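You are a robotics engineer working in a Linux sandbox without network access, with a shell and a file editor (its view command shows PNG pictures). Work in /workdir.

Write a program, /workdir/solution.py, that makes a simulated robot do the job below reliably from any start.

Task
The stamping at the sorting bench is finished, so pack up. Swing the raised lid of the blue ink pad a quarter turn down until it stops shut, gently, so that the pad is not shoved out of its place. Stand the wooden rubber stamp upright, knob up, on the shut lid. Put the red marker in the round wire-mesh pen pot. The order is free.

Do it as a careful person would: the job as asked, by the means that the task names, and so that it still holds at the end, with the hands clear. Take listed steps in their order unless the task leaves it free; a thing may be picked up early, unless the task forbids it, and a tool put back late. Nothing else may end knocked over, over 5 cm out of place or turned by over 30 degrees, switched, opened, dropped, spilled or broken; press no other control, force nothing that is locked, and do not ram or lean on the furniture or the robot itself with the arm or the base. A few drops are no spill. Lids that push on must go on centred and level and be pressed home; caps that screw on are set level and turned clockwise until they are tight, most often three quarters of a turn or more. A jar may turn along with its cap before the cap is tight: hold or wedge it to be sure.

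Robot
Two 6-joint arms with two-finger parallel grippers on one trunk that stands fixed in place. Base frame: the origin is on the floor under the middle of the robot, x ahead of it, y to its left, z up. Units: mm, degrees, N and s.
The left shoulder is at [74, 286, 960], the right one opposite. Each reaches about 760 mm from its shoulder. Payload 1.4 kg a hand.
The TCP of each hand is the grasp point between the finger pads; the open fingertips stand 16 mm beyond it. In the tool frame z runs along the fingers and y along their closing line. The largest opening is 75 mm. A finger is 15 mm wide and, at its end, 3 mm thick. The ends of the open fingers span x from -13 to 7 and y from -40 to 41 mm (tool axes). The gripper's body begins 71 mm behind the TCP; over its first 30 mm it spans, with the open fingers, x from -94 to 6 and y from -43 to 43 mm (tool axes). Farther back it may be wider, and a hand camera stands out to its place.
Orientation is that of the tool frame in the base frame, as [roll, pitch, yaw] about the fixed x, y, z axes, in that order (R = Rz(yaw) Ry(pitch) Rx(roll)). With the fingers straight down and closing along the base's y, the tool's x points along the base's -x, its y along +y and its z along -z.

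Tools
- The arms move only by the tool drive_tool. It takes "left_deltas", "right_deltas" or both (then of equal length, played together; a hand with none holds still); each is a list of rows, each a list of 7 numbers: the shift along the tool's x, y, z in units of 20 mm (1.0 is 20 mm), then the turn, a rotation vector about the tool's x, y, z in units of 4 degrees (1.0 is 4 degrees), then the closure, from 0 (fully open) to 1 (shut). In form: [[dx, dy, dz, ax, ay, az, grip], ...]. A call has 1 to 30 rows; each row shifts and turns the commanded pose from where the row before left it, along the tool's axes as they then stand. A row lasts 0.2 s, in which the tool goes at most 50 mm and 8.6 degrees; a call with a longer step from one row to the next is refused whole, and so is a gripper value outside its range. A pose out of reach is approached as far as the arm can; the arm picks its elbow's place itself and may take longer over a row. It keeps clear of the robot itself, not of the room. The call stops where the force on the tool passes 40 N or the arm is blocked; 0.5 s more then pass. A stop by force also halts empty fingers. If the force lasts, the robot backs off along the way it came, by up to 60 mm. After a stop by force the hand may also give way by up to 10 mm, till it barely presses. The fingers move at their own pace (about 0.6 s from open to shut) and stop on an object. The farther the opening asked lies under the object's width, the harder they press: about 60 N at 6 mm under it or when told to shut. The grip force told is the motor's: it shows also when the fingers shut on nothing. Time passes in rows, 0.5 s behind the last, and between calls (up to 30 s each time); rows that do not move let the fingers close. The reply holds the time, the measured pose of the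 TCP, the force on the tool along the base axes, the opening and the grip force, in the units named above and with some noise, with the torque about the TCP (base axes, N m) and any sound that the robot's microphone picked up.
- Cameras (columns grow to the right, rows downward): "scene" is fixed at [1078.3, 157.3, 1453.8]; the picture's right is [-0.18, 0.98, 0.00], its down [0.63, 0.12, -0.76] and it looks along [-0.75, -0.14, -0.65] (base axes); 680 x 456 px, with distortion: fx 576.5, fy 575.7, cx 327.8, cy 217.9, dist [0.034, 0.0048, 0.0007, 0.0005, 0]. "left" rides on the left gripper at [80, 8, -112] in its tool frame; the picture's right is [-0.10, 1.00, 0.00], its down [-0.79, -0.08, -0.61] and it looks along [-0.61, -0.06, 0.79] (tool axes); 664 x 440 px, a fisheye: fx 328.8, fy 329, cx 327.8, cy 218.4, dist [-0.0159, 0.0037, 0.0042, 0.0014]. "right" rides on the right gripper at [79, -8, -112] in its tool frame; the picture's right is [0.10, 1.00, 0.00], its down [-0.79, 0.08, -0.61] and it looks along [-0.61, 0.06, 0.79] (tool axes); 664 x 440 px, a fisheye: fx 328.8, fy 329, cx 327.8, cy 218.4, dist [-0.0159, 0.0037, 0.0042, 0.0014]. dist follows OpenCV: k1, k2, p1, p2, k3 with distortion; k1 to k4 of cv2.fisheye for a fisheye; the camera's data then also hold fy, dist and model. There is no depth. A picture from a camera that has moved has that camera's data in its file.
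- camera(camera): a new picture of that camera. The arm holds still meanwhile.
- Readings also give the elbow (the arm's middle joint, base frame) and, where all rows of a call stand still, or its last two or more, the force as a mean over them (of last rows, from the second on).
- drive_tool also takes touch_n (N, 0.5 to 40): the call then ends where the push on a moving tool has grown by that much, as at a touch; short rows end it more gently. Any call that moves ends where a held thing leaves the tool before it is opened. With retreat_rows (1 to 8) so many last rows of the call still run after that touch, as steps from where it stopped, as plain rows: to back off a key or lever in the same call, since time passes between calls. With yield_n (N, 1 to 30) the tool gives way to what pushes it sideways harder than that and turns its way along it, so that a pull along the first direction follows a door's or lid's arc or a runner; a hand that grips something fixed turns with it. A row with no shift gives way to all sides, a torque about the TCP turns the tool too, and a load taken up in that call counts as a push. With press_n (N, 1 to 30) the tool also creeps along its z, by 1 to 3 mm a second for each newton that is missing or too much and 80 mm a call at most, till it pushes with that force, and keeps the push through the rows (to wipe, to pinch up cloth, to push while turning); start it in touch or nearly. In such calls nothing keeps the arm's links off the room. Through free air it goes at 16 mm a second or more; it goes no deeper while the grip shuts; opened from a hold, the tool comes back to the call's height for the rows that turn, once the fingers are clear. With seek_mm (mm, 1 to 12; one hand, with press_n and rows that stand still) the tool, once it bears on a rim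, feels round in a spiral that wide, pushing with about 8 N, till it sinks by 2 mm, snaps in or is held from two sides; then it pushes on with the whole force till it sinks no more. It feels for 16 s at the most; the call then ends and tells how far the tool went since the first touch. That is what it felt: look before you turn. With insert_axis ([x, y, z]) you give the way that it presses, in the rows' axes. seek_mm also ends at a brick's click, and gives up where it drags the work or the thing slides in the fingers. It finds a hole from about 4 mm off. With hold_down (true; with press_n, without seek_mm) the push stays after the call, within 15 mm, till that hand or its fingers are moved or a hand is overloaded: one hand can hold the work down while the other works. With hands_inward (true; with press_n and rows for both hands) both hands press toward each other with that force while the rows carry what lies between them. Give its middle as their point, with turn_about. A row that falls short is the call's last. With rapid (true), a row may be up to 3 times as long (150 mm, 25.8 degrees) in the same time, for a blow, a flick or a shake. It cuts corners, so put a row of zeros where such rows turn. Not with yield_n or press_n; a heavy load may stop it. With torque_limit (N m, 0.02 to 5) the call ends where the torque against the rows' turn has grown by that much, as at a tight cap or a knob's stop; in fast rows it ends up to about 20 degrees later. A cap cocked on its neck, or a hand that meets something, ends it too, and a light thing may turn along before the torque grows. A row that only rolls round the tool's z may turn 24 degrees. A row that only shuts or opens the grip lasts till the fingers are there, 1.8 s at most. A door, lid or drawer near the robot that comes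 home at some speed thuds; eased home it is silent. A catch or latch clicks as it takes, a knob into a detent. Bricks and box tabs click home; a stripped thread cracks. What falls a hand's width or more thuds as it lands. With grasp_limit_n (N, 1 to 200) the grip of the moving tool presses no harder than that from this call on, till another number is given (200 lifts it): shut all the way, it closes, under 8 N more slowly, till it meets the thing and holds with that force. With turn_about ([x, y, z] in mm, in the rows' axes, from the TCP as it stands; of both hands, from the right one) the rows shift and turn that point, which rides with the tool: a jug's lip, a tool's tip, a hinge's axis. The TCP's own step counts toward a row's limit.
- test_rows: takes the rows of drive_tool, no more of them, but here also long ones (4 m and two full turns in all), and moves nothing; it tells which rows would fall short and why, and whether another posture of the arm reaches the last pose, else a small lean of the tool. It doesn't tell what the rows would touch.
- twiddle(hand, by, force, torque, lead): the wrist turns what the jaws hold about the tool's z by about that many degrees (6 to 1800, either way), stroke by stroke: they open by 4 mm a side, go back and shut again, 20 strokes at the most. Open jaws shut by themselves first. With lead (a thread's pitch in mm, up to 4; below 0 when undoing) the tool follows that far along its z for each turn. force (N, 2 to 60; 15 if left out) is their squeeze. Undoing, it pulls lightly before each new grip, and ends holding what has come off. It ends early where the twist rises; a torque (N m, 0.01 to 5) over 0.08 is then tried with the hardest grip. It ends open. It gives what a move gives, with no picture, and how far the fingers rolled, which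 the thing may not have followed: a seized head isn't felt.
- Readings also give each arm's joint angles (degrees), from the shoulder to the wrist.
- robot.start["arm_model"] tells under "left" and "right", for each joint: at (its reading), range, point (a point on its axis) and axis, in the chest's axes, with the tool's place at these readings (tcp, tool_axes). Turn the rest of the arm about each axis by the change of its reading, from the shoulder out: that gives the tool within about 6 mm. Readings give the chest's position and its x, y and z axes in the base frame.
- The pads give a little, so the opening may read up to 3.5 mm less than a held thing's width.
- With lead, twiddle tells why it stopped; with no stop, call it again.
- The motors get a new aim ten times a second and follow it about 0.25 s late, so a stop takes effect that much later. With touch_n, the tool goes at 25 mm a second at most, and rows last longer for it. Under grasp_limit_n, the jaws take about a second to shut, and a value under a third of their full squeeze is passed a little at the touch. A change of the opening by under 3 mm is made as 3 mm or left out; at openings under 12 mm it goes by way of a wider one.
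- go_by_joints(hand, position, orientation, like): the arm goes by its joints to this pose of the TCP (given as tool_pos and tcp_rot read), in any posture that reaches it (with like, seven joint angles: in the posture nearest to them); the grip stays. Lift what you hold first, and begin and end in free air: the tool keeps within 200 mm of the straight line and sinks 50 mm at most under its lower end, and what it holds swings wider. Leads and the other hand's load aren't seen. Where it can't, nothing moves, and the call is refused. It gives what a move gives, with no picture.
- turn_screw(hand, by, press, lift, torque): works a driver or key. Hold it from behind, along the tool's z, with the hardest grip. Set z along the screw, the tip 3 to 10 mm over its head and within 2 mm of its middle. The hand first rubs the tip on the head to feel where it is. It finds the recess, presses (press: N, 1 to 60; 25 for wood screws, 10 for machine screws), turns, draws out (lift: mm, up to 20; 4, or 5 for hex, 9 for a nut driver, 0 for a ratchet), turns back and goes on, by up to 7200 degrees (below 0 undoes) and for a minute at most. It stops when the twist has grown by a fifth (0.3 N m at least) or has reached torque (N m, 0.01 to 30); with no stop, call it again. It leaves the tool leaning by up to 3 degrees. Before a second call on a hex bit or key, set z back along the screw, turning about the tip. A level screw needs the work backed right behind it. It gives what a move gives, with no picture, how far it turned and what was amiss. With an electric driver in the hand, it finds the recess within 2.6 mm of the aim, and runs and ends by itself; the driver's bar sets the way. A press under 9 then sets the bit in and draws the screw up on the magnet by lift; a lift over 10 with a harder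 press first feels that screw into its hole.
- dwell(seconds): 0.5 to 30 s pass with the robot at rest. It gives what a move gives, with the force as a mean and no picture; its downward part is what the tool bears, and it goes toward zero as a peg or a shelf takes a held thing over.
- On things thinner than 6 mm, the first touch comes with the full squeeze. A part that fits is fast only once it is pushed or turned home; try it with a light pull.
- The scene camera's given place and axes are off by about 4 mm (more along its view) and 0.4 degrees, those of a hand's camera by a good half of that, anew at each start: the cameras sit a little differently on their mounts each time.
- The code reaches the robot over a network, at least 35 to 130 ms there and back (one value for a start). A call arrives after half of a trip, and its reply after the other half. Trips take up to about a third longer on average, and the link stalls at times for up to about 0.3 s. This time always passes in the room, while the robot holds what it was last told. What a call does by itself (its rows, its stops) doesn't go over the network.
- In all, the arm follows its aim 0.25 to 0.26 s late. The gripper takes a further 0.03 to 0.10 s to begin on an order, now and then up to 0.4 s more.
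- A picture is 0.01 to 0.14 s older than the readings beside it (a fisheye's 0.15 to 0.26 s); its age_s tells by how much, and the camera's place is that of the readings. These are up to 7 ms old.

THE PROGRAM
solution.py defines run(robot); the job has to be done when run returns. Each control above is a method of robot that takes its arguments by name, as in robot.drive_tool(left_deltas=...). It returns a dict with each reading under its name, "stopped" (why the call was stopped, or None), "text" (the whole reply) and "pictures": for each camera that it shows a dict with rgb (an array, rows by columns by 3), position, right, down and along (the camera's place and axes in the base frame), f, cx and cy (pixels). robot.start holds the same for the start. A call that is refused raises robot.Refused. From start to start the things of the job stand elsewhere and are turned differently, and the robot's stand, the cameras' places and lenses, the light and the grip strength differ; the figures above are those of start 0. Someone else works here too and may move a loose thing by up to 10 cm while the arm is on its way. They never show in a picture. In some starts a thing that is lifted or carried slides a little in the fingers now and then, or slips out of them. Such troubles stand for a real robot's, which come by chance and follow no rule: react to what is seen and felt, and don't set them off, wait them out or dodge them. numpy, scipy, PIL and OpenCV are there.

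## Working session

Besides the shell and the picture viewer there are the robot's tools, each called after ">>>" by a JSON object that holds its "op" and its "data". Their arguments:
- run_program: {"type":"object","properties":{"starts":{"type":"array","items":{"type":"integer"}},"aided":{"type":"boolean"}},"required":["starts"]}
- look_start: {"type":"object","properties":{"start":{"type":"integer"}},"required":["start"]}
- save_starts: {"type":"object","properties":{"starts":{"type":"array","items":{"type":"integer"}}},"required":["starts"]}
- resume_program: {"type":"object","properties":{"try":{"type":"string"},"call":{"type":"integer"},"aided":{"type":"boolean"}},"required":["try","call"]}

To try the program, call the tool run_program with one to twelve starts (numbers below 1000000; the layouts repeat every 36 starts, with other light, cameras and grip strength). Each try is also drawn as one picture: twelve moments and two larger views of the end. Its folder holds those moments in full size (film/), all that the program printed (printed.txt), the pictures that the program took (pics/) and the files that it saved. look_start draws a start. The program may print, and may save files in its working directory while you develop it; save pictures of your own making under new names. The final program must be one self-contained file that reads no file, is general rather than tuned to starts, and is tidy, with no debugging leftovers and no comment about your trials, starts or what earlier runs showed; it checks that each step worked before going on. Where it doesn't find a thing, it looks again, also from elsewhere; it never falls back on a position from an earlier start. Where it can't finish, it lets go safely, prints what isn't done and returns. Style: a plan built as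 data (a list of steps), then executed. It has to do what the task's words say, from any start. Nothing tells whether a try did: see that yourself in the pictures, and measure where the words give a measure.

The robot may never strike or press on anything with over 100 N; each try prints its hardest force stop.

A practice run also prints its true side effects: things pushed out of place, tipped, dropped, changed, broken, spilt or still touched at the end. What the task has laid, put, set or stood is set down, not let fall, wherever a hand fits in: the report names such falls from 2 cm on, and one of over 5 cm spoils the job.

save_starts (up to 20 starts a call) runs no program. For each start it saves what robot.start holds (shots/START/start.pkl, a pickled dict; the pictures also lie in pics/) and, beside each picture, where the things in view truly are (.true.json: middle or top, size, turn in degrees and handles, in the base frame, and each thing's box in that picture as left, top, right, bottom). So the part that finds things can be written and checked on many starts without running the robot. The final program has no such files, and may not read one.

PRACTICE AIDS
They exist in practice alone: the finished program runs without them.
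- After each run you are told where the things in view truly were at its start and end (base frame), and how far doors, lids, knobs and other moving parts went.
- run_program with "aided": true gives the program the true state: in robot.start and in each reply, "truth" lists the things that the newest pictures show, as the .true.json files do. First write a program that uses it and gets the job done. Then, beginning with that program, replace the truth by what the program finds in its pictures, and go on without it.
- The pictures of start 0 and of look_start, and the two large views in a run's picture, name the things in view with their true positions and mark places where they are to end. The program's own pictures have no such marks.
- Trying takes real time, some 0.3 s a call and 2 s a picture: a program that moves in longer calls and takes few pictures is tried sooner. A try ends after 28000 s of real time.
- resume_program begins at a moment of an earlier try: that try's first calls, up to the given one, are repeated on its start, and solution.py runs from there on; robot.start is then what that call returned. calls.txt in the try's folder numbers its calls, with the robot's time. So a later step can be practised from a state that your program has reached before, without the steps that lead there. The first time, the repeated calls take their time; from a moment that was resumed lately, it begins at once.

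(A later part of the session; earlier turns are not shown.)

```bash
cd /workdir && cat src/e_plan.py
```

```text
# ---------------------------------------------------------------- planning

BENCH, BARRED = "bench", 1000.0
CLUTTER_HEIGHT, ROUTE_LIFTS = 70.0, (0, 25, 55, 95, 150)
ROBOT_FRONT = np.array([450 * Y, -450 * Y, 250 * X])
PUSH_RADIUS, PUSH_START = 52.0, OPEN_PAD.lid_angle + 42
LIFT_ANGLES = np.linspace(186, 75, 25)
GOAL, ENTRY = 0, 1


class Things(dict):
    """The last sighting of each thing, by name."""

    def __missing__(self, name):
        raise Setback(f"the {name} was not found")


class Area:
    """The convex hull of points, seen from above."""

    def __init__(self, points):
        self.edges = ConvexHull(np.vstack(points)[:, :2]).equations

    def beyond(self, points):
        return (points[..., :2] @ self.edges[:, :2].T + self.edges[:, 2]).max(-1)


def heading_of(direction):
    return np.degrees(np.arctan2(direction[1], direction[0]))


def tip_depth(axes):
    """How far the fingertips reach below the TCP."""
    return -(axes[..., 2, :] @ (FINGERTIP * [1, 0, 1]).T).min(-1)


def tips_at(points, axes):
    """Tool poses with the fingertips' ends over the points, and their lowest corners level with them."""
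    return Pose(points - axes @ [0, 0, 16.0] * [1, 1, 0] + tip_depth(axes)[..., None] * Z, axes)


def stances(bearing):
    """The choices for the tool's axes where only the fingertips matter, and a cost for each."""
    swing, pitch, roll = grid(range(-60, 61, 20), range(0, 61, 10), range(-90, 91, 30))
    return hand_axes(bearing + swing, pitch, roll), np.square(pitch / 45) + np.square(swing / 120) + np.square(roll / 120)


def cheapest(plans, what):
    """The first item of each plan is its cost."""
    plan = min(plans, key=lambda plan: plan[0], default=[np.inf])
    if plan[0] >= BARRED:
        raise Setback(f"there is no free way to {what}")
    return plan[1:]


class Planner:
    """Rates an arm's poses by how near they come to its joints' ends, to the things around and to what has failed."""

    def __init__(self, arm, things, other_arm=()):
        self.arm, self.things = arm, things
        self.robot = TRUNK + [Ball(ball[:3], ball[3] + 8) for ball in other_arm]
        seen = [*things.values(), arm.load.origin] if arm.load else things.values()
        corners = [thing.place + (thing.shape.span + 40) * turn(Z, range(0, 360, 45)) @ X for thing in seen]
        self.among_things, self.uncluttered = Area(corners or [ROBOT_FRONT]), Area([*corners, ROBOT_FRONT])

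    def clearance(self, balls, but=()):
        points = balls[..., :3]
        gaps = [solid.distance(points) for solid in self.robot]
        if BENCH not in but:
            gaps.append(points[..., 2] - BENCH_Z)
        for name, thing in self.things.items():
            if name not in but:
                gaps += [solid.distance(thing.pose.inner(points)) for solid in thing.shape.solids]
        return (np.min(gaps, axis=0) - balls[..., 3]).min(-1)

    def trespass(self, balls):
        """How deep balls dip into the clutter that may stand beyond the things of the job."""
        depths = np.minimum(self.uncluttered.beyond(balls), BENCH_Z + CLUTTER_HEIGHT - balls[..., 2])
        return np.maximum(depths + balls[..., 3], 0).max(-1)

    def strain(self, poses, opening, touching=(), load=None):
        """A cost for each pose, BARRED or more where it won't do. Only fingertips and load may near what is named."""
        angles, slack = self.arm.linkage.inverse(self.arm.as_read(poses))
        cost, able = np.square(np.maximum(16 - slack, 0) / 7) + BARRED * (slack < 1.5), slack > -1
        cost[~able] += BARRED
        failures = sum(np.linalg.norm(poses.axes - axes, axis=(-2, -1)) < 0.45 for axes in self.arm.axes_at_setbacks)
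        cost += np.maximum(failures - 1, 0)
        if not able.any():
            return cost
        hand, links = self.arm.linkage.balls(angles[able], opening)
        held = (load.shape.name,) if load else ()
        gaps = [self.clearance(hand[:, :2 * TIP_BALLS], (*touching, *held)), self.clearance(hand[:, 2 * TIP_BALLS:], held),
                self.clearance(links[:, 4:], held),
                np.linalg.norm(links[..., :3] - hand[:, -1:, :3], axis=-1).min(-1) - links[0, 0, 3] - hand[0, -1, 3]]
        if load:
            burden = carried(poses[able], load.balls)
            gaps.append(self.clearance(burden, (*touching, *held)))
            cost[able] += np.square(np.maximum(self.among_things.beyond(burden.mean(1)) + 30, 0) / 30)
        gaps = np.array(gaps)
        cost[able] += np.square(np.maximum(28 - gaps, 0) / 12).sum(0) + BARRED * (gaps.min(0) < 1)
        cost[able] += np.square(self.trespass(hand) / 15)
        return cost

    def route(self, end, opening):
        """A fine path to a pose: straight or by the joints, as low as is safe."""
        start, linkage, shares = self.arm.pose, self.arm.linkage, np.linspace(0, 1, 25)
        options = []
        for rise, fall, by_joints in product(ROUTE_LIFTS, ROUTE_LIFTS, (False, True)):
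            a, b = start.shifted(rise * Z), end.shifted(fall * Z)
            ends = linkage.inverse(Pose.join(a, b))[0]
            across = linkage.forward(ends[0] + np.outer(shares, ends[1] - ends[0]))[0] if by_joints else a.toward(b, shares)
            path = Pose.join(start.toward(a, shares[:-1:4]), across, b.toward(end, shares[4::4]))
            costs = self.strain(path, opening, (), self.arm.load)
            gone, left = (separation(path, pose) for pose in (start, end))
            excess = costs - np.maximum(costs[0] * (gone < 90), costs[-1] * (left < 12))
            if abs(np.diff(linkage.inverse(path)[0], axis=0)).max() < 25:
                options.append((2 * excess.max() + (rise + fall) / 60 + 0.4 * by_joints, path))
        return cheapest(options, f"move the {self.arm.side} hand")[0]

    def vantage(self, near, thing):
        """The cost and the pose, close to the one given and with its axes, from which the hand sees a thing best."""
        x, y, z = grid(np.arange(-140, 141, 20), np.arange(-140, 141, 20), np.arange(0, 121, 20))
        opening = self.arm.width if self.arm.load else OPEN
        poses, lens = near.shifted(np.column_stack([x, y, z])), self.arm.lens(opening, self.arm.load)
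        lens.blind = cv2.dilate(lens.blind.astype(np.uint8), np.ones((31, 31))) > 0
        outline = thing.pose.outer(thing.shape.template(thing.pose.inner((near @ lens.camera).at), 12).points)
        points = poses.inverse().outer(outline)
        seen = lens.sees(points) & ~CROSSBEAM.covers((poses @ lens.camera).at[:, None], outline, False)
        sight = lens.camera.inner(points.mean(1))
        cost = 8 * (1 - seen.mean(1)) + (np.hypot(x, y) + z) / 100 + 3 * (1 - unit(sight)[:, 2])
        cost += np.maximum(185 - np.linalg.norm(sight, axis=1), 0) / 25 + np.linalg.norm(poses.at - self.arm.pose.at, axis=1) / 500
        best = np.argsort(cost)[:400]
        cost = cost[best] + self.strain(poses[best], opening, (), self.arm.load)
        return cost.min(), poses[best[cost.argmin()]]

    def without_lid(self):
        return Planner(self.arm, {**self.things, Pad.name: self.things[Pad.name]._replace(shape=SHUT_PAD)})

    def push(self):
        """The cost and the tool's axes of the best way to swing the lid shut."""
        pad = self.things[Pad.name]
        axes, cost = stances(heading_of(pad.place - self.arm.base))
        path = push_path(pad.pose, axes, np.linspace(PUSH_START, 0, 6))
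        cost += self.without_lid().strain(path, 0, (Pad.name, BENCH)).max(1) + self.strain(path[:, 0], 0, (Pad.name,))
        cost += self.strain(path[:, 0].shifted(50 * Z), 0)
        flanks = FLANKS @ np.swapaxes(axes, 1, 2)
        overhang = np.max(flanks @ -pad.pose.axes[:, 1] / np.maximum(flanks[..., 2], 1), axis=1)
        cost += 1.5 * np.square(np.maximum(overhang, 0))
        return cost.min(), axes[cost.argmin()]

    def hold(self):
        """The cost and the tool's axes of the best way to hold the pad down."""
        pad = self.things[Pad.name]
        axes, cost = stances(heading_of(pad.place - self.arm.base))
        cost += self.strain(hold_pose(pad.pose, axes), 0, (Pad.name, BENCH))
        return cost.min(), axes[cost.argmin()]

    def lift(self, holder):
        """The cost of the best way to raise a flat lid, the tool's axes for it, and those of the arm that holds the pad."""
        pad, linkage = self.things[Pad.name], self.arm.linkage
        axes, cost = stances(heading_of(pad.place - self.arm.base))
        paths, overhang = lift_path(pad.pose, axes[:, None], Pad.WIDTH)[:, ::8], nose(axes, -pad.pose.axes[:, 1])[1]
        cost += self.without_lid().strain(paths, 0, (Pad.name, BENCH)).max(1) + 40 * np.square(overhang) + BARRED * (overhang > 0.6)
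        plans = [(np.inf, None, None)]
        for i in np.argsort(cost)[:24:4]:
            if cost[i] < BARRED:
                swept = np.concatenate(linkage.balls(linkage.inverse(paths[i])[0], 0), axis=1).reshape(-1, 4)
                hold_cost, hold_axes = Planner(holder, {**self.things, Pad.name: pad._replace(shape=OPEN_PAD)}, swept).hold()
                plans.append((cost[i] + hold_cost, axes[i], hold_axes))
        return min(plans, key=lambda plan: plan[0])

    def set_down(self, errand, load, as_held=False):
        """The cost and the number of the best of an errand's goals for a load, or of those that need little turning."""
        goals, entries, cost = errand.goals(self.things)
        hands = goals @ load.pose.inverse()
        cost = cost + BARRED * (hands.axes[:, 2, 2] > -np.cos(np.radians(errand.lean)))
        if as_held:
            turns = angle_between(hands, self.arm.pose)
            cost = cost + np.square(turns / 20) + BARRED * (turns > 40)
        cost = cost + self.strain(entries @ load.pose.inverse(), errand.free, (errand.target,), load)
        able = cost < BARRED
        if able.any():
            cost[able] += self.strain(hands[able], errand.free, (errand.target, BENCH), load)
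            cost[able] += self.strain(hands[able].backed(45), errand.free, (errand.name,)) / 2
            cost[able] += angle_between(goals[able], load.origin.pose) / 120
        return cost.min(), cost.argmin()

    def carry(self, errand):
        """The cost of the best way to run an errand, and the number of its grasp."""
        thing = self.things[errand.name]
        grasps, cost = errand.grasps(thing.pose)
        cost = cost + self.strain(grasps, errand.wide, (errand.name, BENCH))
        cost += self.strain(grasps.shifted(45 * Z), errand.wide, (errand.name,))
        best = np.inf, 0
        for i in np.argsort(cost)[:120]:
            if cost[i] >= min(best[0] - 1, BARRED):
                break
            held = grasps[i].inverse() @ thing.pose
            best = min(best, (cost[i] + self.set_down(errand, Load(thing, held, held))[0], i))
        return best


def round_hinge(pad, height, radius, angles):
    """Points on an arc about the hinge's line, at angles that count like the lid's."""
    angles = np.radians(angles)[:, None]
    return pad.outer([0, Pad.HALF_WIDTH, height] + radius * (np.sin(angles) * Z - np.cos(angles) * Y))


def push_path(pad, axes, angles):
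    """Tool poses that take the shut fingertips over the back of the lid, for each choice of axes and each angle."""
    return tips_at(round_hinge(pad, Pad.TOP, PUSH_RADIUS, angles), axes[..., None, :, :])


def nose(axes, ahead):
    """The fingertips' corner that first meets a low wall ahead, from the TCP, and how steeply the fingers overhang it."""
    corners = FINGERTIP @ np.swapaxes(axes, -1, -2)
    low = corners[..., 2] < corners[..., 2].min(-1, keepdims=True) + 5
    first = np.take_along_axis(corners, np.where(low, corners @ ahead, -np.inf).argmax(-1)[..., None, None], -2)
    rest = np.concatenate([corners, (FLANKS + 16 * Z) @ np.swapaxes(axes, -1, -2)], -2) - first
    return first[..., 0, :], np.max(rest @ ahead / np.maximum(rest[..., 2], 1), axis=-1)


def lift_path(pad, axes, radius):
    """Tool poses that take that corner round the hinge, from the far wall of a flat lid."""
    corners = round_hinge(pad, Pad.HINGE_Z, radius, LIFT_ANGLES)
    return Pose(corners - nose(axes, -pad.axes[:, 1])[0] * [1, 1, 0] + tip_depth(axes)[..., None] * Z, axes)


def hold_pose(pad, axes):
    return tips_at(pad.outer([0, -16, Pad.FELT_Z]), axes)


# The choices for taking a thing: tool poses and a cost for each.

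def stamp_grasps(stamp):
    """Round the knob and square to the stem, a little deep; no deeper than the bench lets the fingertips go."""
    heading, pitch = grid(range(0, 360, 15), range(-30, 61, 10))
    axes, knob = hand_axes(heading, pitch), stamp.outer(Stamp.KNOB)
    at = knob + 4 * axes[:, :, 2] + 7 * axes[:, :, 0]
    at[:, 2] = np.maximum(at[:, 2], BENCH_Z + 1 + tip_depth(axes))
    skew = abs(axes[:, :, 1] @ stamp.axes[:, 2])
    return Pose(at, axes), np.square(pitch / 45) + (pitch < 0) + 40 * np.square(skew) + BARRED * (skew > 0.25)


def marker_grasps(marker):
    """Across the barrel near either end, with the fingertips on the bench."""
    along, pitch, flip = grid([24, 34, 44, 78, 112], np.arange(-40, 41, 5), [0, 180])
    axes = hand_axes(heading_of(marker.axes[:, 2]) + flip, pitch)
    at = marker.outer(np.outer(along, Z)) - 11 * axes[:, :, 2]
    at[:, 2] = BENCH_Z + tip_depth(axes)
    return Pose(at, axes), np.square(pitch / 45) + np.minimum(abs(along - 34) / 30, 1)


# The choices for setting it down: its poses there, those from which it is lowered, and a cost for each.

def on_lid(things):
    """The stamp upright in the middle of the lid, best with its block along the pad."""
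    yaw = np.arange(0, 360, 15.0)
    goals = things[Pad.name].pose @ Pose(Pad.TOP * Z, turn(Z, yaw))
    return goals, goals.shifted(25 * Z), 3 * np.square(np.sin(np.radians(yaw)))


def in_pot(things):
    """The marker on the pot's floor, either end down and near upright; it enters by the middle of the rim."""
    lean, bearing, spin, flip = grid([0, 9, 18], range(0, 360, 45), range(0, 360, 15), [0, 1])
    lean, bearing, spin, flip = (column[(lean > 0) | (bearing == 0)] for column in (lean, bearing, spin, flip))
    pot, axes = things[Pot.name].pose.at, turn(Z, bearing) @ turn(Y, lean) @ turn(Z, spin)
    ends = Pose(np.outer(flip, Z) * Marker.LENGTH, turn(X, 180 * flip))
    feet = pot + 4 * Z - axes[:, :, 2] * [1, 1, 0] * Pot.HEIGHT / 2
    return Pose(feet, axes) @ ends, Pose(pot + (Pot.HEIGHT + 24) * Z, axes) @ ends, np.square(lean / 14)


def on_bench(things, origin, near):
    """A thing as it lay but shifted and turned, on the bench between the other things, best near a given place."""
    places = [origin.place] + [thing.place for name, thing in things.items() if name != origin.shape.name]
    spots = np.array([origin.place] + [(a + b + c) / 3 for a, b, c in combinations_with_replacement(places, 3)]) * [1, 1, 0]
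    spot, yaw = grid(range(len(spots)), range(0, 360, 45))
    spots = spots[spot.astype(int)]
    goals = Pose(spots, turn(Z, yaw)) @ origin.pose.shifted(-origin.place * [1, 1, 0])
    return goals, goals.shifted(35 * Z), np.hypot(*(spots - near)[:, :2].T) / 50


# How a thing is taken and where it goes: how far the hand may lean and still see that place, the openings
# to take it and to let it go, its width in the grip, and the ways it may lie once it has been handled.
Errand = namedtuple("Errand", "name grasps target goals lean wide free width forms")
MARKER_TO_POT = Errand(Marker.name, marker_grasps, Pot.name, in_pot, 180, 44.0, 36.0, (8.0, 19.0), [MARKER])
STAMP_TO_LID = Errand(Stamp.name, stamp_grasps, Pad.name, on_lid, 68, 66.0, 56.0, (24.0, 37.0), [STAMP, STAMP_ON_SIDE, STAMP_ON_END])
ERRANDS = {errand.name: errand for errand in (MARKER_TO_POT, STAMP_TO_LID)}
```

```bash
cd /workdir && cat src/f_job.py; cat build.sh mk.sh
```

```text
# ---------------------------------------------------------------- the job

class Job:
    def __init__(self, robot):
        self.robot, self.things, self.missed = robot, Things(), {}
        self.forms = {shape.name: [shape] for shape in (OPEN_PAD, POT, MARKER, STAMP)}
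        self.arms = [Arm(robot, side) for side in ("left", "right")]

    # ---- moving about

    def planner(self):
        """For the working arm, which also has to mind the other one unless that is parked."""
        others = [ball for arm in self.arms if arm is not self.arm and not arm.parked for ball in arm.balls()]
        return Planner(self.arm, self.things, others)

    def travel(self, target, opening=OPEN):
        arm = self.arm
        opening, speed = (arm.opening, 22) if arm.load else (opening, 35)
        if opening < arm.opening:
            arm.grip(opening, 3)
        arm.follow(arm.as_read(self.planner().route(target, max(opening, arm.width))), speed, opening)

    def retire(self, arm):
        self.arm = arm
        self.withdraw()
        self.travel(arm.home, arm.opening)

    def park(self):
        """Both arms go home. Where one is stuck, the other makes room first."""
        for arm in 2 * sorted(self.arms, key=lambda arm: arm is not self.arm):
            if not arm.parked:
                self.do([(Job.retire, arm)])
        if not all(arm.parked for arm in self.arms):
            raise Setback("the hands are not clear of the bench")

    def take_turn(self, arm):
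        """Only one arm at a time is over the bench."""
        if not all(other.parked for other in self.arms if other is not arm):
            self.park()
        self.arm = arm

    def withdraw(self):
        """Straight up, until hand and load are clear of everything."""
        arm = self.arm
        if arm.pressing:
            arm.relax()
        poses = arm.pose.shifted(np.outer(range(0, 161, 20), Z))
        costs = self.planner().strain(poses, arm.width if arm.load else OPEN, (), arm.load)
        rise = np.argmin(np.maximum(costs + BARRED * (poses.at[:, 2] < BENCH_Z + 120), 4))
        if rise:
            arm.line(poses[rise].shifted(12 * Z), 12)

    def face(self, name, near):
        """Go to where, close to a pose, the hand's camera sees a thing well."""
        self.travel(*cheapest([self.planner().vantage(near, self.things[name])], f"see the {name}"))

    def overlook(self, thing, height, swing=0):
        """Take either empty hand to where it looks down on a thing."""
        plans = []
        for arm, pitch in product(self.arms, (0, 20, 40)):
            near = Pose([*thing.place[:2], BENCH_Z + height], hand_axes(heading_of(thing.place - arm.base) + swing, pitch))
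            cost, pose = Planner(arm, self.things).vantage(near, thing)
            plans.append((cost + pitch / 30 + 3 * (arm is not self.arm), arm, pose))
        arm, pose = cheapest(plans, f"see the {thing.shape.name}")
        self.take_turn(arm)
        self.travel(pose)

    # ---- looking

    def view(self, arm=None):
        """A picture from the scene camera or a hand's. The hand's also shows how its load sits."""
        camera = arm.side if arm else "scene"
        picture = self.robot.camera(camera=camera)["pictures"][camera]
        view = View(picture)
        if arm:
            arm.reading = view.camera @ arm.camera.inverse()
            view.mount(arm)
            view.blind = arm.lens(arm.width).blind
            if arm.load:
                arm.load = arm.load._replace(pose=view.find_held(arm.load.shape, arm.pose, arm.load.grasped))
                view.blind = arm.lens(arm.width, arm.load).blind
        for other in self.arms:
            if other is not arm:
                view.hide_balls(other.balls())
        return view

    def glance(self, but=None):
        """Note which things the scene camera plainly sees to have been moved, and tell their names."""
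        view, moved = self.view(), []
        for name, old in self.things.items():
            new = name != but and view.find_again(old, [old.shape])
            if new and np.linalg.norm(new.place - old.place) > 35:
                if view.share_seen(old.shape, old.pose) > 0.7 or view.share_seen(new.shape, new.pose) > 0.9:
                    self.things[name] = new
                    moved.append(name)
        return moved

    def locate(self, *names):
        """Find the things whose places are not known: by the scene camera where it is sure, else by a search."""
        lost = [name for name in names if name not in self.things]
        if not lost:
            self.glance()
            return
        self.park()
        view = self.view()
        guesses = {name: view.find_any(self.forms[name], 400 * X, 750) for name in lost}
        for name, found in guesses.items():
            if found and found[0].score > 1.2 and not (name in self.missed and found[0].matches(self.missed[name], 40)):
                self.things[name] = found[0]
        for name in lost:
            if name not in self.things:
                self.search(name, guesses[name])

    def search(self, name, guesses):
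        """Look from above at the likely places, until two pictures from different sides agree on the thing."""
        places = [*guesses[:1], *filter(None, [self.missed.get(name)]), *self.things.values(), *guesses[1:4]]
        for swing in (0, 35, -35) * 3:
            if not places:
                break
            near = places.pop(0)
            if self.do([(Job.overlook, near, 190, swing)]):
                for found in self.view(self.arm).find_any(self.forms[name], near.place, 260)[:1]:
                    if found.score > 1 and any(found.matches(guess, 35) for guess in guesses):
                        self.things[name] = found
                        return
                    if found.score > 1:
                        guesses, places = [found, *guesses], [found, *places]

    def look(self, name, forms=None):
        """Find a thing anew with the working hand's camera, and learn from it how the hand is held."""
        self.glance(but=name)
        old, view = self.things[name], self.view(self.arm)
        new = view.find_again(old, forms or self.forms[name])
        if new is None or new.score < 0.65:
            self.lose(name)
        self.things[name] = new
        if new.shape is not old.shape:
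            raise Setback(f"the {name} is not as it was thought to be")
        self.arm.learn(new)
        view.mount(self.arm)
        return view

    def confirm(self, name):
        """A further look from where the hand is. The thing may be hidden or hard to make out from there."""
        if moved := self.glance(but=name):
            raise Setback(f"the {moved[0]} has been moved")
        view, old = self.view(self.arm), self.things[name]
        new, in_sight = view.find_again(old, [old.shape]), view.share_seen(old.shape, old.pose) > 0.55
        if new and not new.matches(old):
            self.things[name] = new
            raise Setback(f"the {name} has been moved")
        if in_sight and not new and view.edge_evidence(old.shape, old.pose, 4) < 0.62:
            self.lose(name)
        if in_sight and new and new.score > 0.9 + np.linalg.norm(turn_vector(new.tilt)) / 8:
            self.things[name] = new
            self.arm.learn(new)

    def lose(self, name):
        self.missed[name] = self.things.pop(name)
        raise Setback(f"the {name} is not where it was")

    # ---- handling

    def raise_lid(self):
        """A lid that has fallen flat open offers no hold. One hand keeps the pad in its place,
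        so that the other's fingertips can press on the lid's far wall and carry it up by friction."""
        self.forms[Pad.name] = PAD_FORMS
        if self.things[Pad.name].shape is not FLAT_PAD:
            return
        plans = [(*Planner(lifter, self.things).lift(holder), lifter, holder) for lifter, holder in (self.arms, self.arms[::-1])]
        lift_axes, hold_axes, lifter, holder = cheapest(plans, "reach the flat lid")
        self.take_turn(holder)
        holder.line(self.poise(lambda pad: hold_pose(pad, hold_axes), PAD_FORMS), 8)
        holder.bear_down(force=13, give=72)
        self.arm = lifter
        height = lifter.lower(self.poise(lambda pad: lift_path(pad, lift_axes, Pad.WIDTH + 7)[0], [FLAT_PAD]), 12)
        if height > 12:
            raise Setback("the fingertips came down on something beside the lid")
        lifter.sag += height if height > -12 else 0
        pad = self.things[Pad.name] = self.things[Pad.name]._replace(shape=OPEN_PAD)
        arc, hinge = (lifter.as_read(lift_path(pad.pose, lift_axes, radius)) for radius in (Pad.WIDTH - 10, 0))
        aims = lifter.linkage.sprung(arc, unit(hinge.at - arc.at), force=5, give=15)
        lifter.follow(Pose.join(lifter.reading, aims[0]).shifted(-10 * Z), 5)
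        lifter.follow(aims, 4)
        for arm in (lifter, holder):
            arm.relax()
            arm.follow(Pose.join(arm.reading, arm.reading.shifted(pad.pose.axes @ [0, -20, 45])), 8)
            self.retire(arm)

    def poise(self, beside, forms):
        """Bring the shut fingertips over a pose that depends on the pad's, and tell that pose."""
        def spot():
            return beside(self.things[Pad.name].pose)

        self.face(Pad.name, spot().shifted(100 * Z))
        self.look(Pad.name, forms)
        self.travel(spot().shifted(50 * Z), 0.0)
        self.confirm(Pad.name)
        self.arm.settle(spot().shifted(20 * Z), 3)
        return spot()

    def shut_lid(self):
        """Draw the shut fingertips slowly over the hinge from behind the lid, then feel that it lies on the pad."""
        if self.things[Pad.name].shape is SHUT_PAD:
            return
        axes, arm = cheapest([(*Planner(arm, self.things).push(), arm) for arm in self.arms], "reach the lid")
        self.take_turn(arm)

        def arc():
            return push_path(self.things[Pad.name].pose, axes, np.linspace(PUSH_START, 12, 24))

        self.face(Pad.name, arc()[0].shifted(90 * Z))
        self.look(Pad.name)
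        axes, = cheapest([self.planner().push()], "reach the lid")
        self.face(Pad.name, arc()[0].shifted(55 * Z))
        self.confirm(Pad.name)
        self.travel(arc()[0].shifted(50 * Z), 0.0)
        self.confirm(Pad.name)
        arm.settle(arc()[0], 3)
        self.confirm(Pad.name)
        arm.follow(arm.aim_for(arc()), 5)
        pad = self.things[Pad.name] = self.things[Pad.name]._replace(shape=SHUT_PAD)
        arm.lower(push_path(pad.pose, axes, [0])[0], 12)
        arm.line(arm.pose.shifted(60 * Z))

    def bring_near(self, errand):
        """Where neither hand can take a thing straight to its goal, first lay it somewhere better."""
        def least_cost(things):
            return min(Planner(arm, things).carry(errand)[0] for arm in self.arms)

        if least_cost(self.things) < BARRED:
            return
        origin = self.things[errand.name]
        goals, entries, cost = on_bench(self.things, origin, self.things[errand.target].place)
        cost += [least_cost(Things({**self.things, errand.name: origin._replace(pose=goal)})) for goal in goals]
        relay = errand._replace(target=BENCH, goals=lambda things: (goals, entries, cost))
        self.pick(relay)
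        self.set_down(relay)
        self.locate(errand.name)

    def pick(self, errand):
        name = errand.name
        choice, arm = cheapest([(*Planner(arm, self.things).carry(errand), arm) for arm in self.arms], f"take the {name}")
        self.take_turn(arm)

        def grasp():
            return errand.grasps(self.things[name].pose)[0][choice]

        self.face(name, grasp().shifted(100 * Z))
        self.look(name)
        choice, = cheapest([self.planner().carry(errand)], f"take the {name}")
        self.travel(grasp().shifted(50 * Z), errand.wide)
        self.confirm(name)
        arm.settle(grasp().shifted(27 * Z), 3)
        self.confirm(name)
        if grasp().at[2] - tip_depth(grasp().axes) > BENCH_Z + 5:
            arm.settle(grasp().shifted(14 * Z), 2)
            arm.settle(grasp(), 2)
        elif not -12 < arm.lower(grasp(), 12) < 12:
            raise Setback(f"the fingertips did not find the bench beside the {name}")
        held = grasp().inverse() @ self.things[name].pose
        self.confirm(name)
        arm.grip(0.0, 6)
        origin = self.missed[name] = self.things.pop(name)
        self.forms[name] = errand.forms
        if not errand.width[0] < arm.width < errand.width[1]:
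            arm.grip(errand.wide, 4)
            raise Setback(f"the grip on the {name} is {arm.width} mm wide")
        arm.load = Load(origin, held, held)
        arm.line(arm.pose.shifted(60 * Z), 10)

    def set_down(self, errand):
        arm, what = self.arm, f"set the {errand.name} down"

        def hand(stage):
            return errand.goals(self.things)[stage][choice] @ arm.load.pose.inverse()

        self.glance()
        choice, = cheapest([self.planner().set_down(errand, arm.load)], what)
        if errand.target != BENCH:
            self.face(errand.target, hand(ENTRY))
            self.look(errand.target)
            choice, = cheapest([self.planner().set_down(errand, arm.load, as_held=True)], what)
        self.travel(hand(ENTRY))
        if errand.target != BENCH:
            self.confirm(errand.target)
        arm.settle(hand(ENTRY), 4)
        if not -18 < arm.lower(hand(GOAL), 18) < 18:
            raise Setback(f"the {errand.name} did not come to rest at the right height")
        if errand.target != BENCH:
            self.confirm(errand.target)
        self.let_go(errand.free)

    def let_go(self, opening):
        arm = self.arm
        arm.load = None
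        arm.grip(arm.width + 3, 2)
        arm.grip(opening, 5)
        arm.line(arm.pose.backed(50), 10)
        arm.line(arm.pose.shifted(50 * Z), 20)

    def deliver(self):
        """Try once more to take the load where it belongs."""
        if self.arm.load:
            self.set_down(ERRANDS[self.arm.load.shape.name])

    def put_back(self):
        """Free the hand: set its load down on the bench, best where it lay."""
        if self.arm.load:
            origin = self.arm.load.origin
            goals = on_bench(self.things, origin, origin.place)
            self.set_down(ERRANDS[origin.shape.name]._replace(target=BENCH, goals=lambda things: goals))

    def put_down_here(self):
        """The last resort to free the hand: straight down until something bears the load."""
        arm = self.arm
        if arm.load:
            try:
                arm.lower(arm.pose.shifted((BENCH_Z - arm.pose.at[2]) * Z), 0)
            finally:
                self.let_go(arm.width + 25)

    # ---- checking

    def check_lid(self):
        """From above, the lid's bright top shows where the felt was. Once shut, it stays so."""
        self.locate(Pad.name)
        self.overlook(self.things[Pad.name], 130)
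        view = self.view(self.arm)
        pad = view.find_again(self.things[Pad.name], PAD_FORMS)
        if pad is None:
            self.lose(Pad.name)
        self.things[Pad.name] = pad
        if pad.shape is not SHUT_PAD or pad.score < 1.1:
            raise Setback("the lid is not seen to be shut")
        self.forms[Pad.name] = [SHUT_PAD]

    def require_shut_lid(self):
        if self.things[Pad.name].shape is not SHUT_PAD:
            raise Setback("the lid is not shut")

    def check_marker(self):
        """Its red barrel shows in the pot's mouth, and it is not lying beside the pot."""
        for swing in (0, 40, -40) * (Marker.name not in self.things):
            self.things[Pot.name], self.forms[Pot.name] = self.things[Pot.name]._replace(shape=FULL_POT), [FULL_POT]
            self.overlook(self.things[Pot.name], 225, swing)
            view, pot = self.look(Pot.name), self.things[Pot.name]
            if any(lying.score > 1 and not lying.overlaps(pot) for lying in view.find(MARKER, pot.place, 190)):
                break
            if view.area(RED, pot.pose.outer(ring(Pot.RADIUS, Pot.HEIGHT, 10)[0])) > 100:
                return
        self.things[Pot.name], self.forms[Pot.name] = self.things[Pot.name]._replace(shape=POT), [POT]
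        raise Setback("the marker is not in the pot")

    def check_stamp(self):
        """It stands upright, well inside the lid's edges."""
        for swing in (0, 40) * (Stamp.name not in self.things):
            pad = self.things[Pad.name]
            self.overlook(Sighting(STAMP_ON_LID, pad.pose @ STAMP_ON_LID.rest), 160, swing)
            view = self.view(self.arm)
            for stamp in view.find_any([STAMP_ON_LID, *STAMP_TO_LID.forms[1:]], pad.place, 130)[:1]:
                if stamp.shape is STAMP_ON_LID and stamp.score > 1:
                    view.hide_balls(carried(stamp.pose, Stamp.balls))
                    pad = view.find_again(pad, [SHUT_PAD])
                    if pad and np.all(abs(pad.pose.inner(stamp.pose.at)[:2]) < [32, 22]):
                        self.things[Stamp.name], self.things[Pad.name] = stamp, pad
                        return
        raise Setback("the stamp is not standing on the lid")

    # ---- running a list of actions

    def do(self, actions):
        """Whether all actions went through."""
        try:
            for action, *arguments in actions:
                action(self, *arguments)
        except (Setback, self.robot.Refused) as setback:
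            print(f"setback: {setback}")
            return False
        return True

    def attempt(self, actions):
        """The same, but after a setback the hand is left empty and clear."""
        if self.do(actions):
            return True
        self.arm.axes_at_setbacks.append(self.arm.pose.axes)
        any(self.do(recovery) for recovery in RECOVERIES)
        return False


# ---------------------------------------------------------------- the plan

Step = namedtuple("Step", "title actions checks")
TRIES = 7
PLAN = [
    Step("shut the lid of the ink pad",
         actions=[(Job.locate, Pad.name, Pot.name, Marker.name, Stamp.name),
                  (Job.raise_lid,),
                  (Job.shut_lid,)],
         checks=[(Job.check_lid,)]),
    Step("put the marker in the pen pot",
         actions=[(Job.locate, Pot.name, Marker.name),
                  (Job.bring_near, MARKER_TO_POT),
                  (Job.pick, MARKER_TO_POT),
                  (Job.set_down, MARKER_TO_POT)],
         checks=[(Job.check_marker,)]),
    Step("stand the stamp on the shut lid",
         actions=[(Job.locate, Pad.name, Stamp.name),
                  (Job.require_shut_lid,),
                  (Job.bring_near, STAMP_TO_LID),
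                  (Job.pick, STAMP_TO_LID),
                  (Job.set_down, STAMP_TO_LID)],
         checks=[(Job.check_stamp,)]),
]
RECOVERIES = 2 * [[(Job.withdraw,), (Job.deliver,)]] + 3 * [[(Job.withdraw,), (Job.put_back,)]] + [[(Job.put_down_here,)]]


def run(robot):
    job, undone = Job(robot), []
    for step in PLAN:
        for _ in range(TRIES):
            job.attempt(step.actions)
            if job.attempt(step.checks):
                break
        else:
            undone.append(step.title)
    any(job.attempt([(Job.park,)]) for _ in range(3))
    print(f"Not done: {'; '.join(undone)}." if undone else "All done.")
#!/bin/bash
cd /workdir; cat src/[a-z]_*.py > ${1:-lib.py}
#!/bin/bash
cd /workdir; ./build.sh; cat lib.py devlog.py $1 > solution.py; python -c "import solution"
```

```bash
cd /workdir && export OMP_NUM_THREADS=1 OPENBLAS_NUM_THREADS=1 && ./mk.sh && cat devlog.py
```

```text
# ======== development only
import pickle, time, traceback, sys
LOG = dict(views=[], moves=[], notes=[])
def _pp(p): return (np.array(p.at), np.array(p.axes))
def _sn(shape): return [k for k in 'OPEN_PAD FLAT_PAD SHUT_PAD MARKER POT FULL_POT STAMP STAMP_ON_LID STAMP_ON_SIDE STAMP_ON_END'.split() if globals()[k] is shape][0]
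def _where(): return [f.name for f in traceback.extract_stack() if f.name in Job.__dict__ or f.name in ('lower', 'settle', 'grip')]
def _sg(s): return s and (_sn(s.shape), _pp(s.pose), s.score, s.tilt, s.sag)
class _Spy:
    def __init__(s, robot):
        s.robot, s.start, s.Refused, s.n, s.t = robot, robot.start, robot.Refused, 0, 0
        if 'left' not in s.start['pictures']: s.start = dict(s.start, pictures={c: s.camera(camera=c)['pictures'][c] for c in ('left', 'right')})
    def camera(s, **k):
        s.n += 1; r = s.robot.camera(**k); s.last = r; s.t = r.get('t', s.t); return r
    def drive_tool(s, **k):
        s.n += 1; r = s.robot.drive_tool(**k); s.t = r['t']
        side = 'left' if 'left_deltas' in k else 'right'
        a = [x for x in JOB.arms if x.side == side][0]; aim = a.aim
        for row in k[side + '_deltas']: aim = aim @ Pose(np.array(row[:3]) * 20, Rotation.from_rotvec(np.array(row[3:6]) * 4, degrees=True).as_matrix())
        LOG['moves'].append(dict(n=s.n, t=r['t'], side=side, aim=_pp(aim), rows=len(k[side + '_deltas']), pos=r[side + '_tool_pos'], rot=r[side + '_tcp_rot'], F=r[side + '_contact_force'], T=r[side + '_wrist_torque'],
            w=r[side + '_gripper_width'], g=r[side + '_grasp_force'], q=r[side + '_joint angles'], stopped=r['stopped'], where=_where(),
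            extra={k: v for k, v in r.items() if not k.startswith(('left_', 'right_', 'right joints', 'left joints', 'chest')) and k not in ('text', 't', 'stopped', 'truth', 'pictures')}))
        return r
    def __getattr__(s, n): return getattr(s.robot, n)
_init = Job.__init__
def _i(self, robot):
    global JOB; JOB = self; _init(self, robot)
Job.__init__ = _i
_view = Job.view
def _v(self, arm=None):
    v = _view(self, arm)
    p = dict(v.picture); p['rgb'] = cv2.imencode('.png', np.asarray(p['rgb'], np.uint8))[1]
    v.entry = dict(n=self.robot.n, t=self.robot.t, cam=arm.side if arm else 'scene', picture=p, tcp=v.tcp, camera=_pp(v.camera), likeliest=v.likeliest, blind=np.packbits(v.blind), truth=self.robot.last.get('truth'), finds=[], notes=[],
        arms={a.side: dict(reading=_pp(a.reading), pose=_pp(a.pose), tilt=a.tilt, sag=a.sag, width=a.width, angles=a.angles, load=a.load and (_sn(a.load.shape), _pp(a.load.pose), _pp(a.load.grasped))) for a in self.arms},
        things={n: _sg(s) for n, s in self.things.items()}, where=_where())
    LOG['views'].append(v.entry); return v
Job.view = _v
def _wrap(name):
    f = getattr(View, name)
    def w(self, *a):
        r = f(self, *a)
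        if hasattr(self, 'entry'):
            if name == 'area': self.entry['notes'].append(f'area {r:.0f}')
            else:
                old = a[0] if name == 'find_again' else None
                self.entry['finds'].append(dict(kind=name, old=_sg(old), new=_sg(r[0] if name == 'find_any' and r else r or None), camera=_pp(self.camera), tcp=self.tcp, share=old and self.share_seen(old.shape, old.pose), offset=old and r and r.offset(old), all=self._all)); 
        self._all = []
        return r
    setattr(View, name, w)
for _n in ('find_again', 'find_any', 'area'): _wrap(_n)
_find = View.find
def _f(self, *a):
    r = _find(self, *a); self._all = getattr(self, '_all', []) + [_sg(x) for x in r]; return r
View.find = _f
_print = print
def print(*a):
    LOG['notes'].append((JOB.robot.n, JOB.robot.t, ' '.join(map(str, a)))); _print(f'#{JOB.robot.n} t{JOB.robot.t:.0f}', *a)
_run = run
def run(robot):
    try: _run(_Spy(robot))
    except Exception: traceback.print_exc(file=sys.stdout)
    finally: pickle.dump(LOG, open('log.pkl', 'wb'))
```

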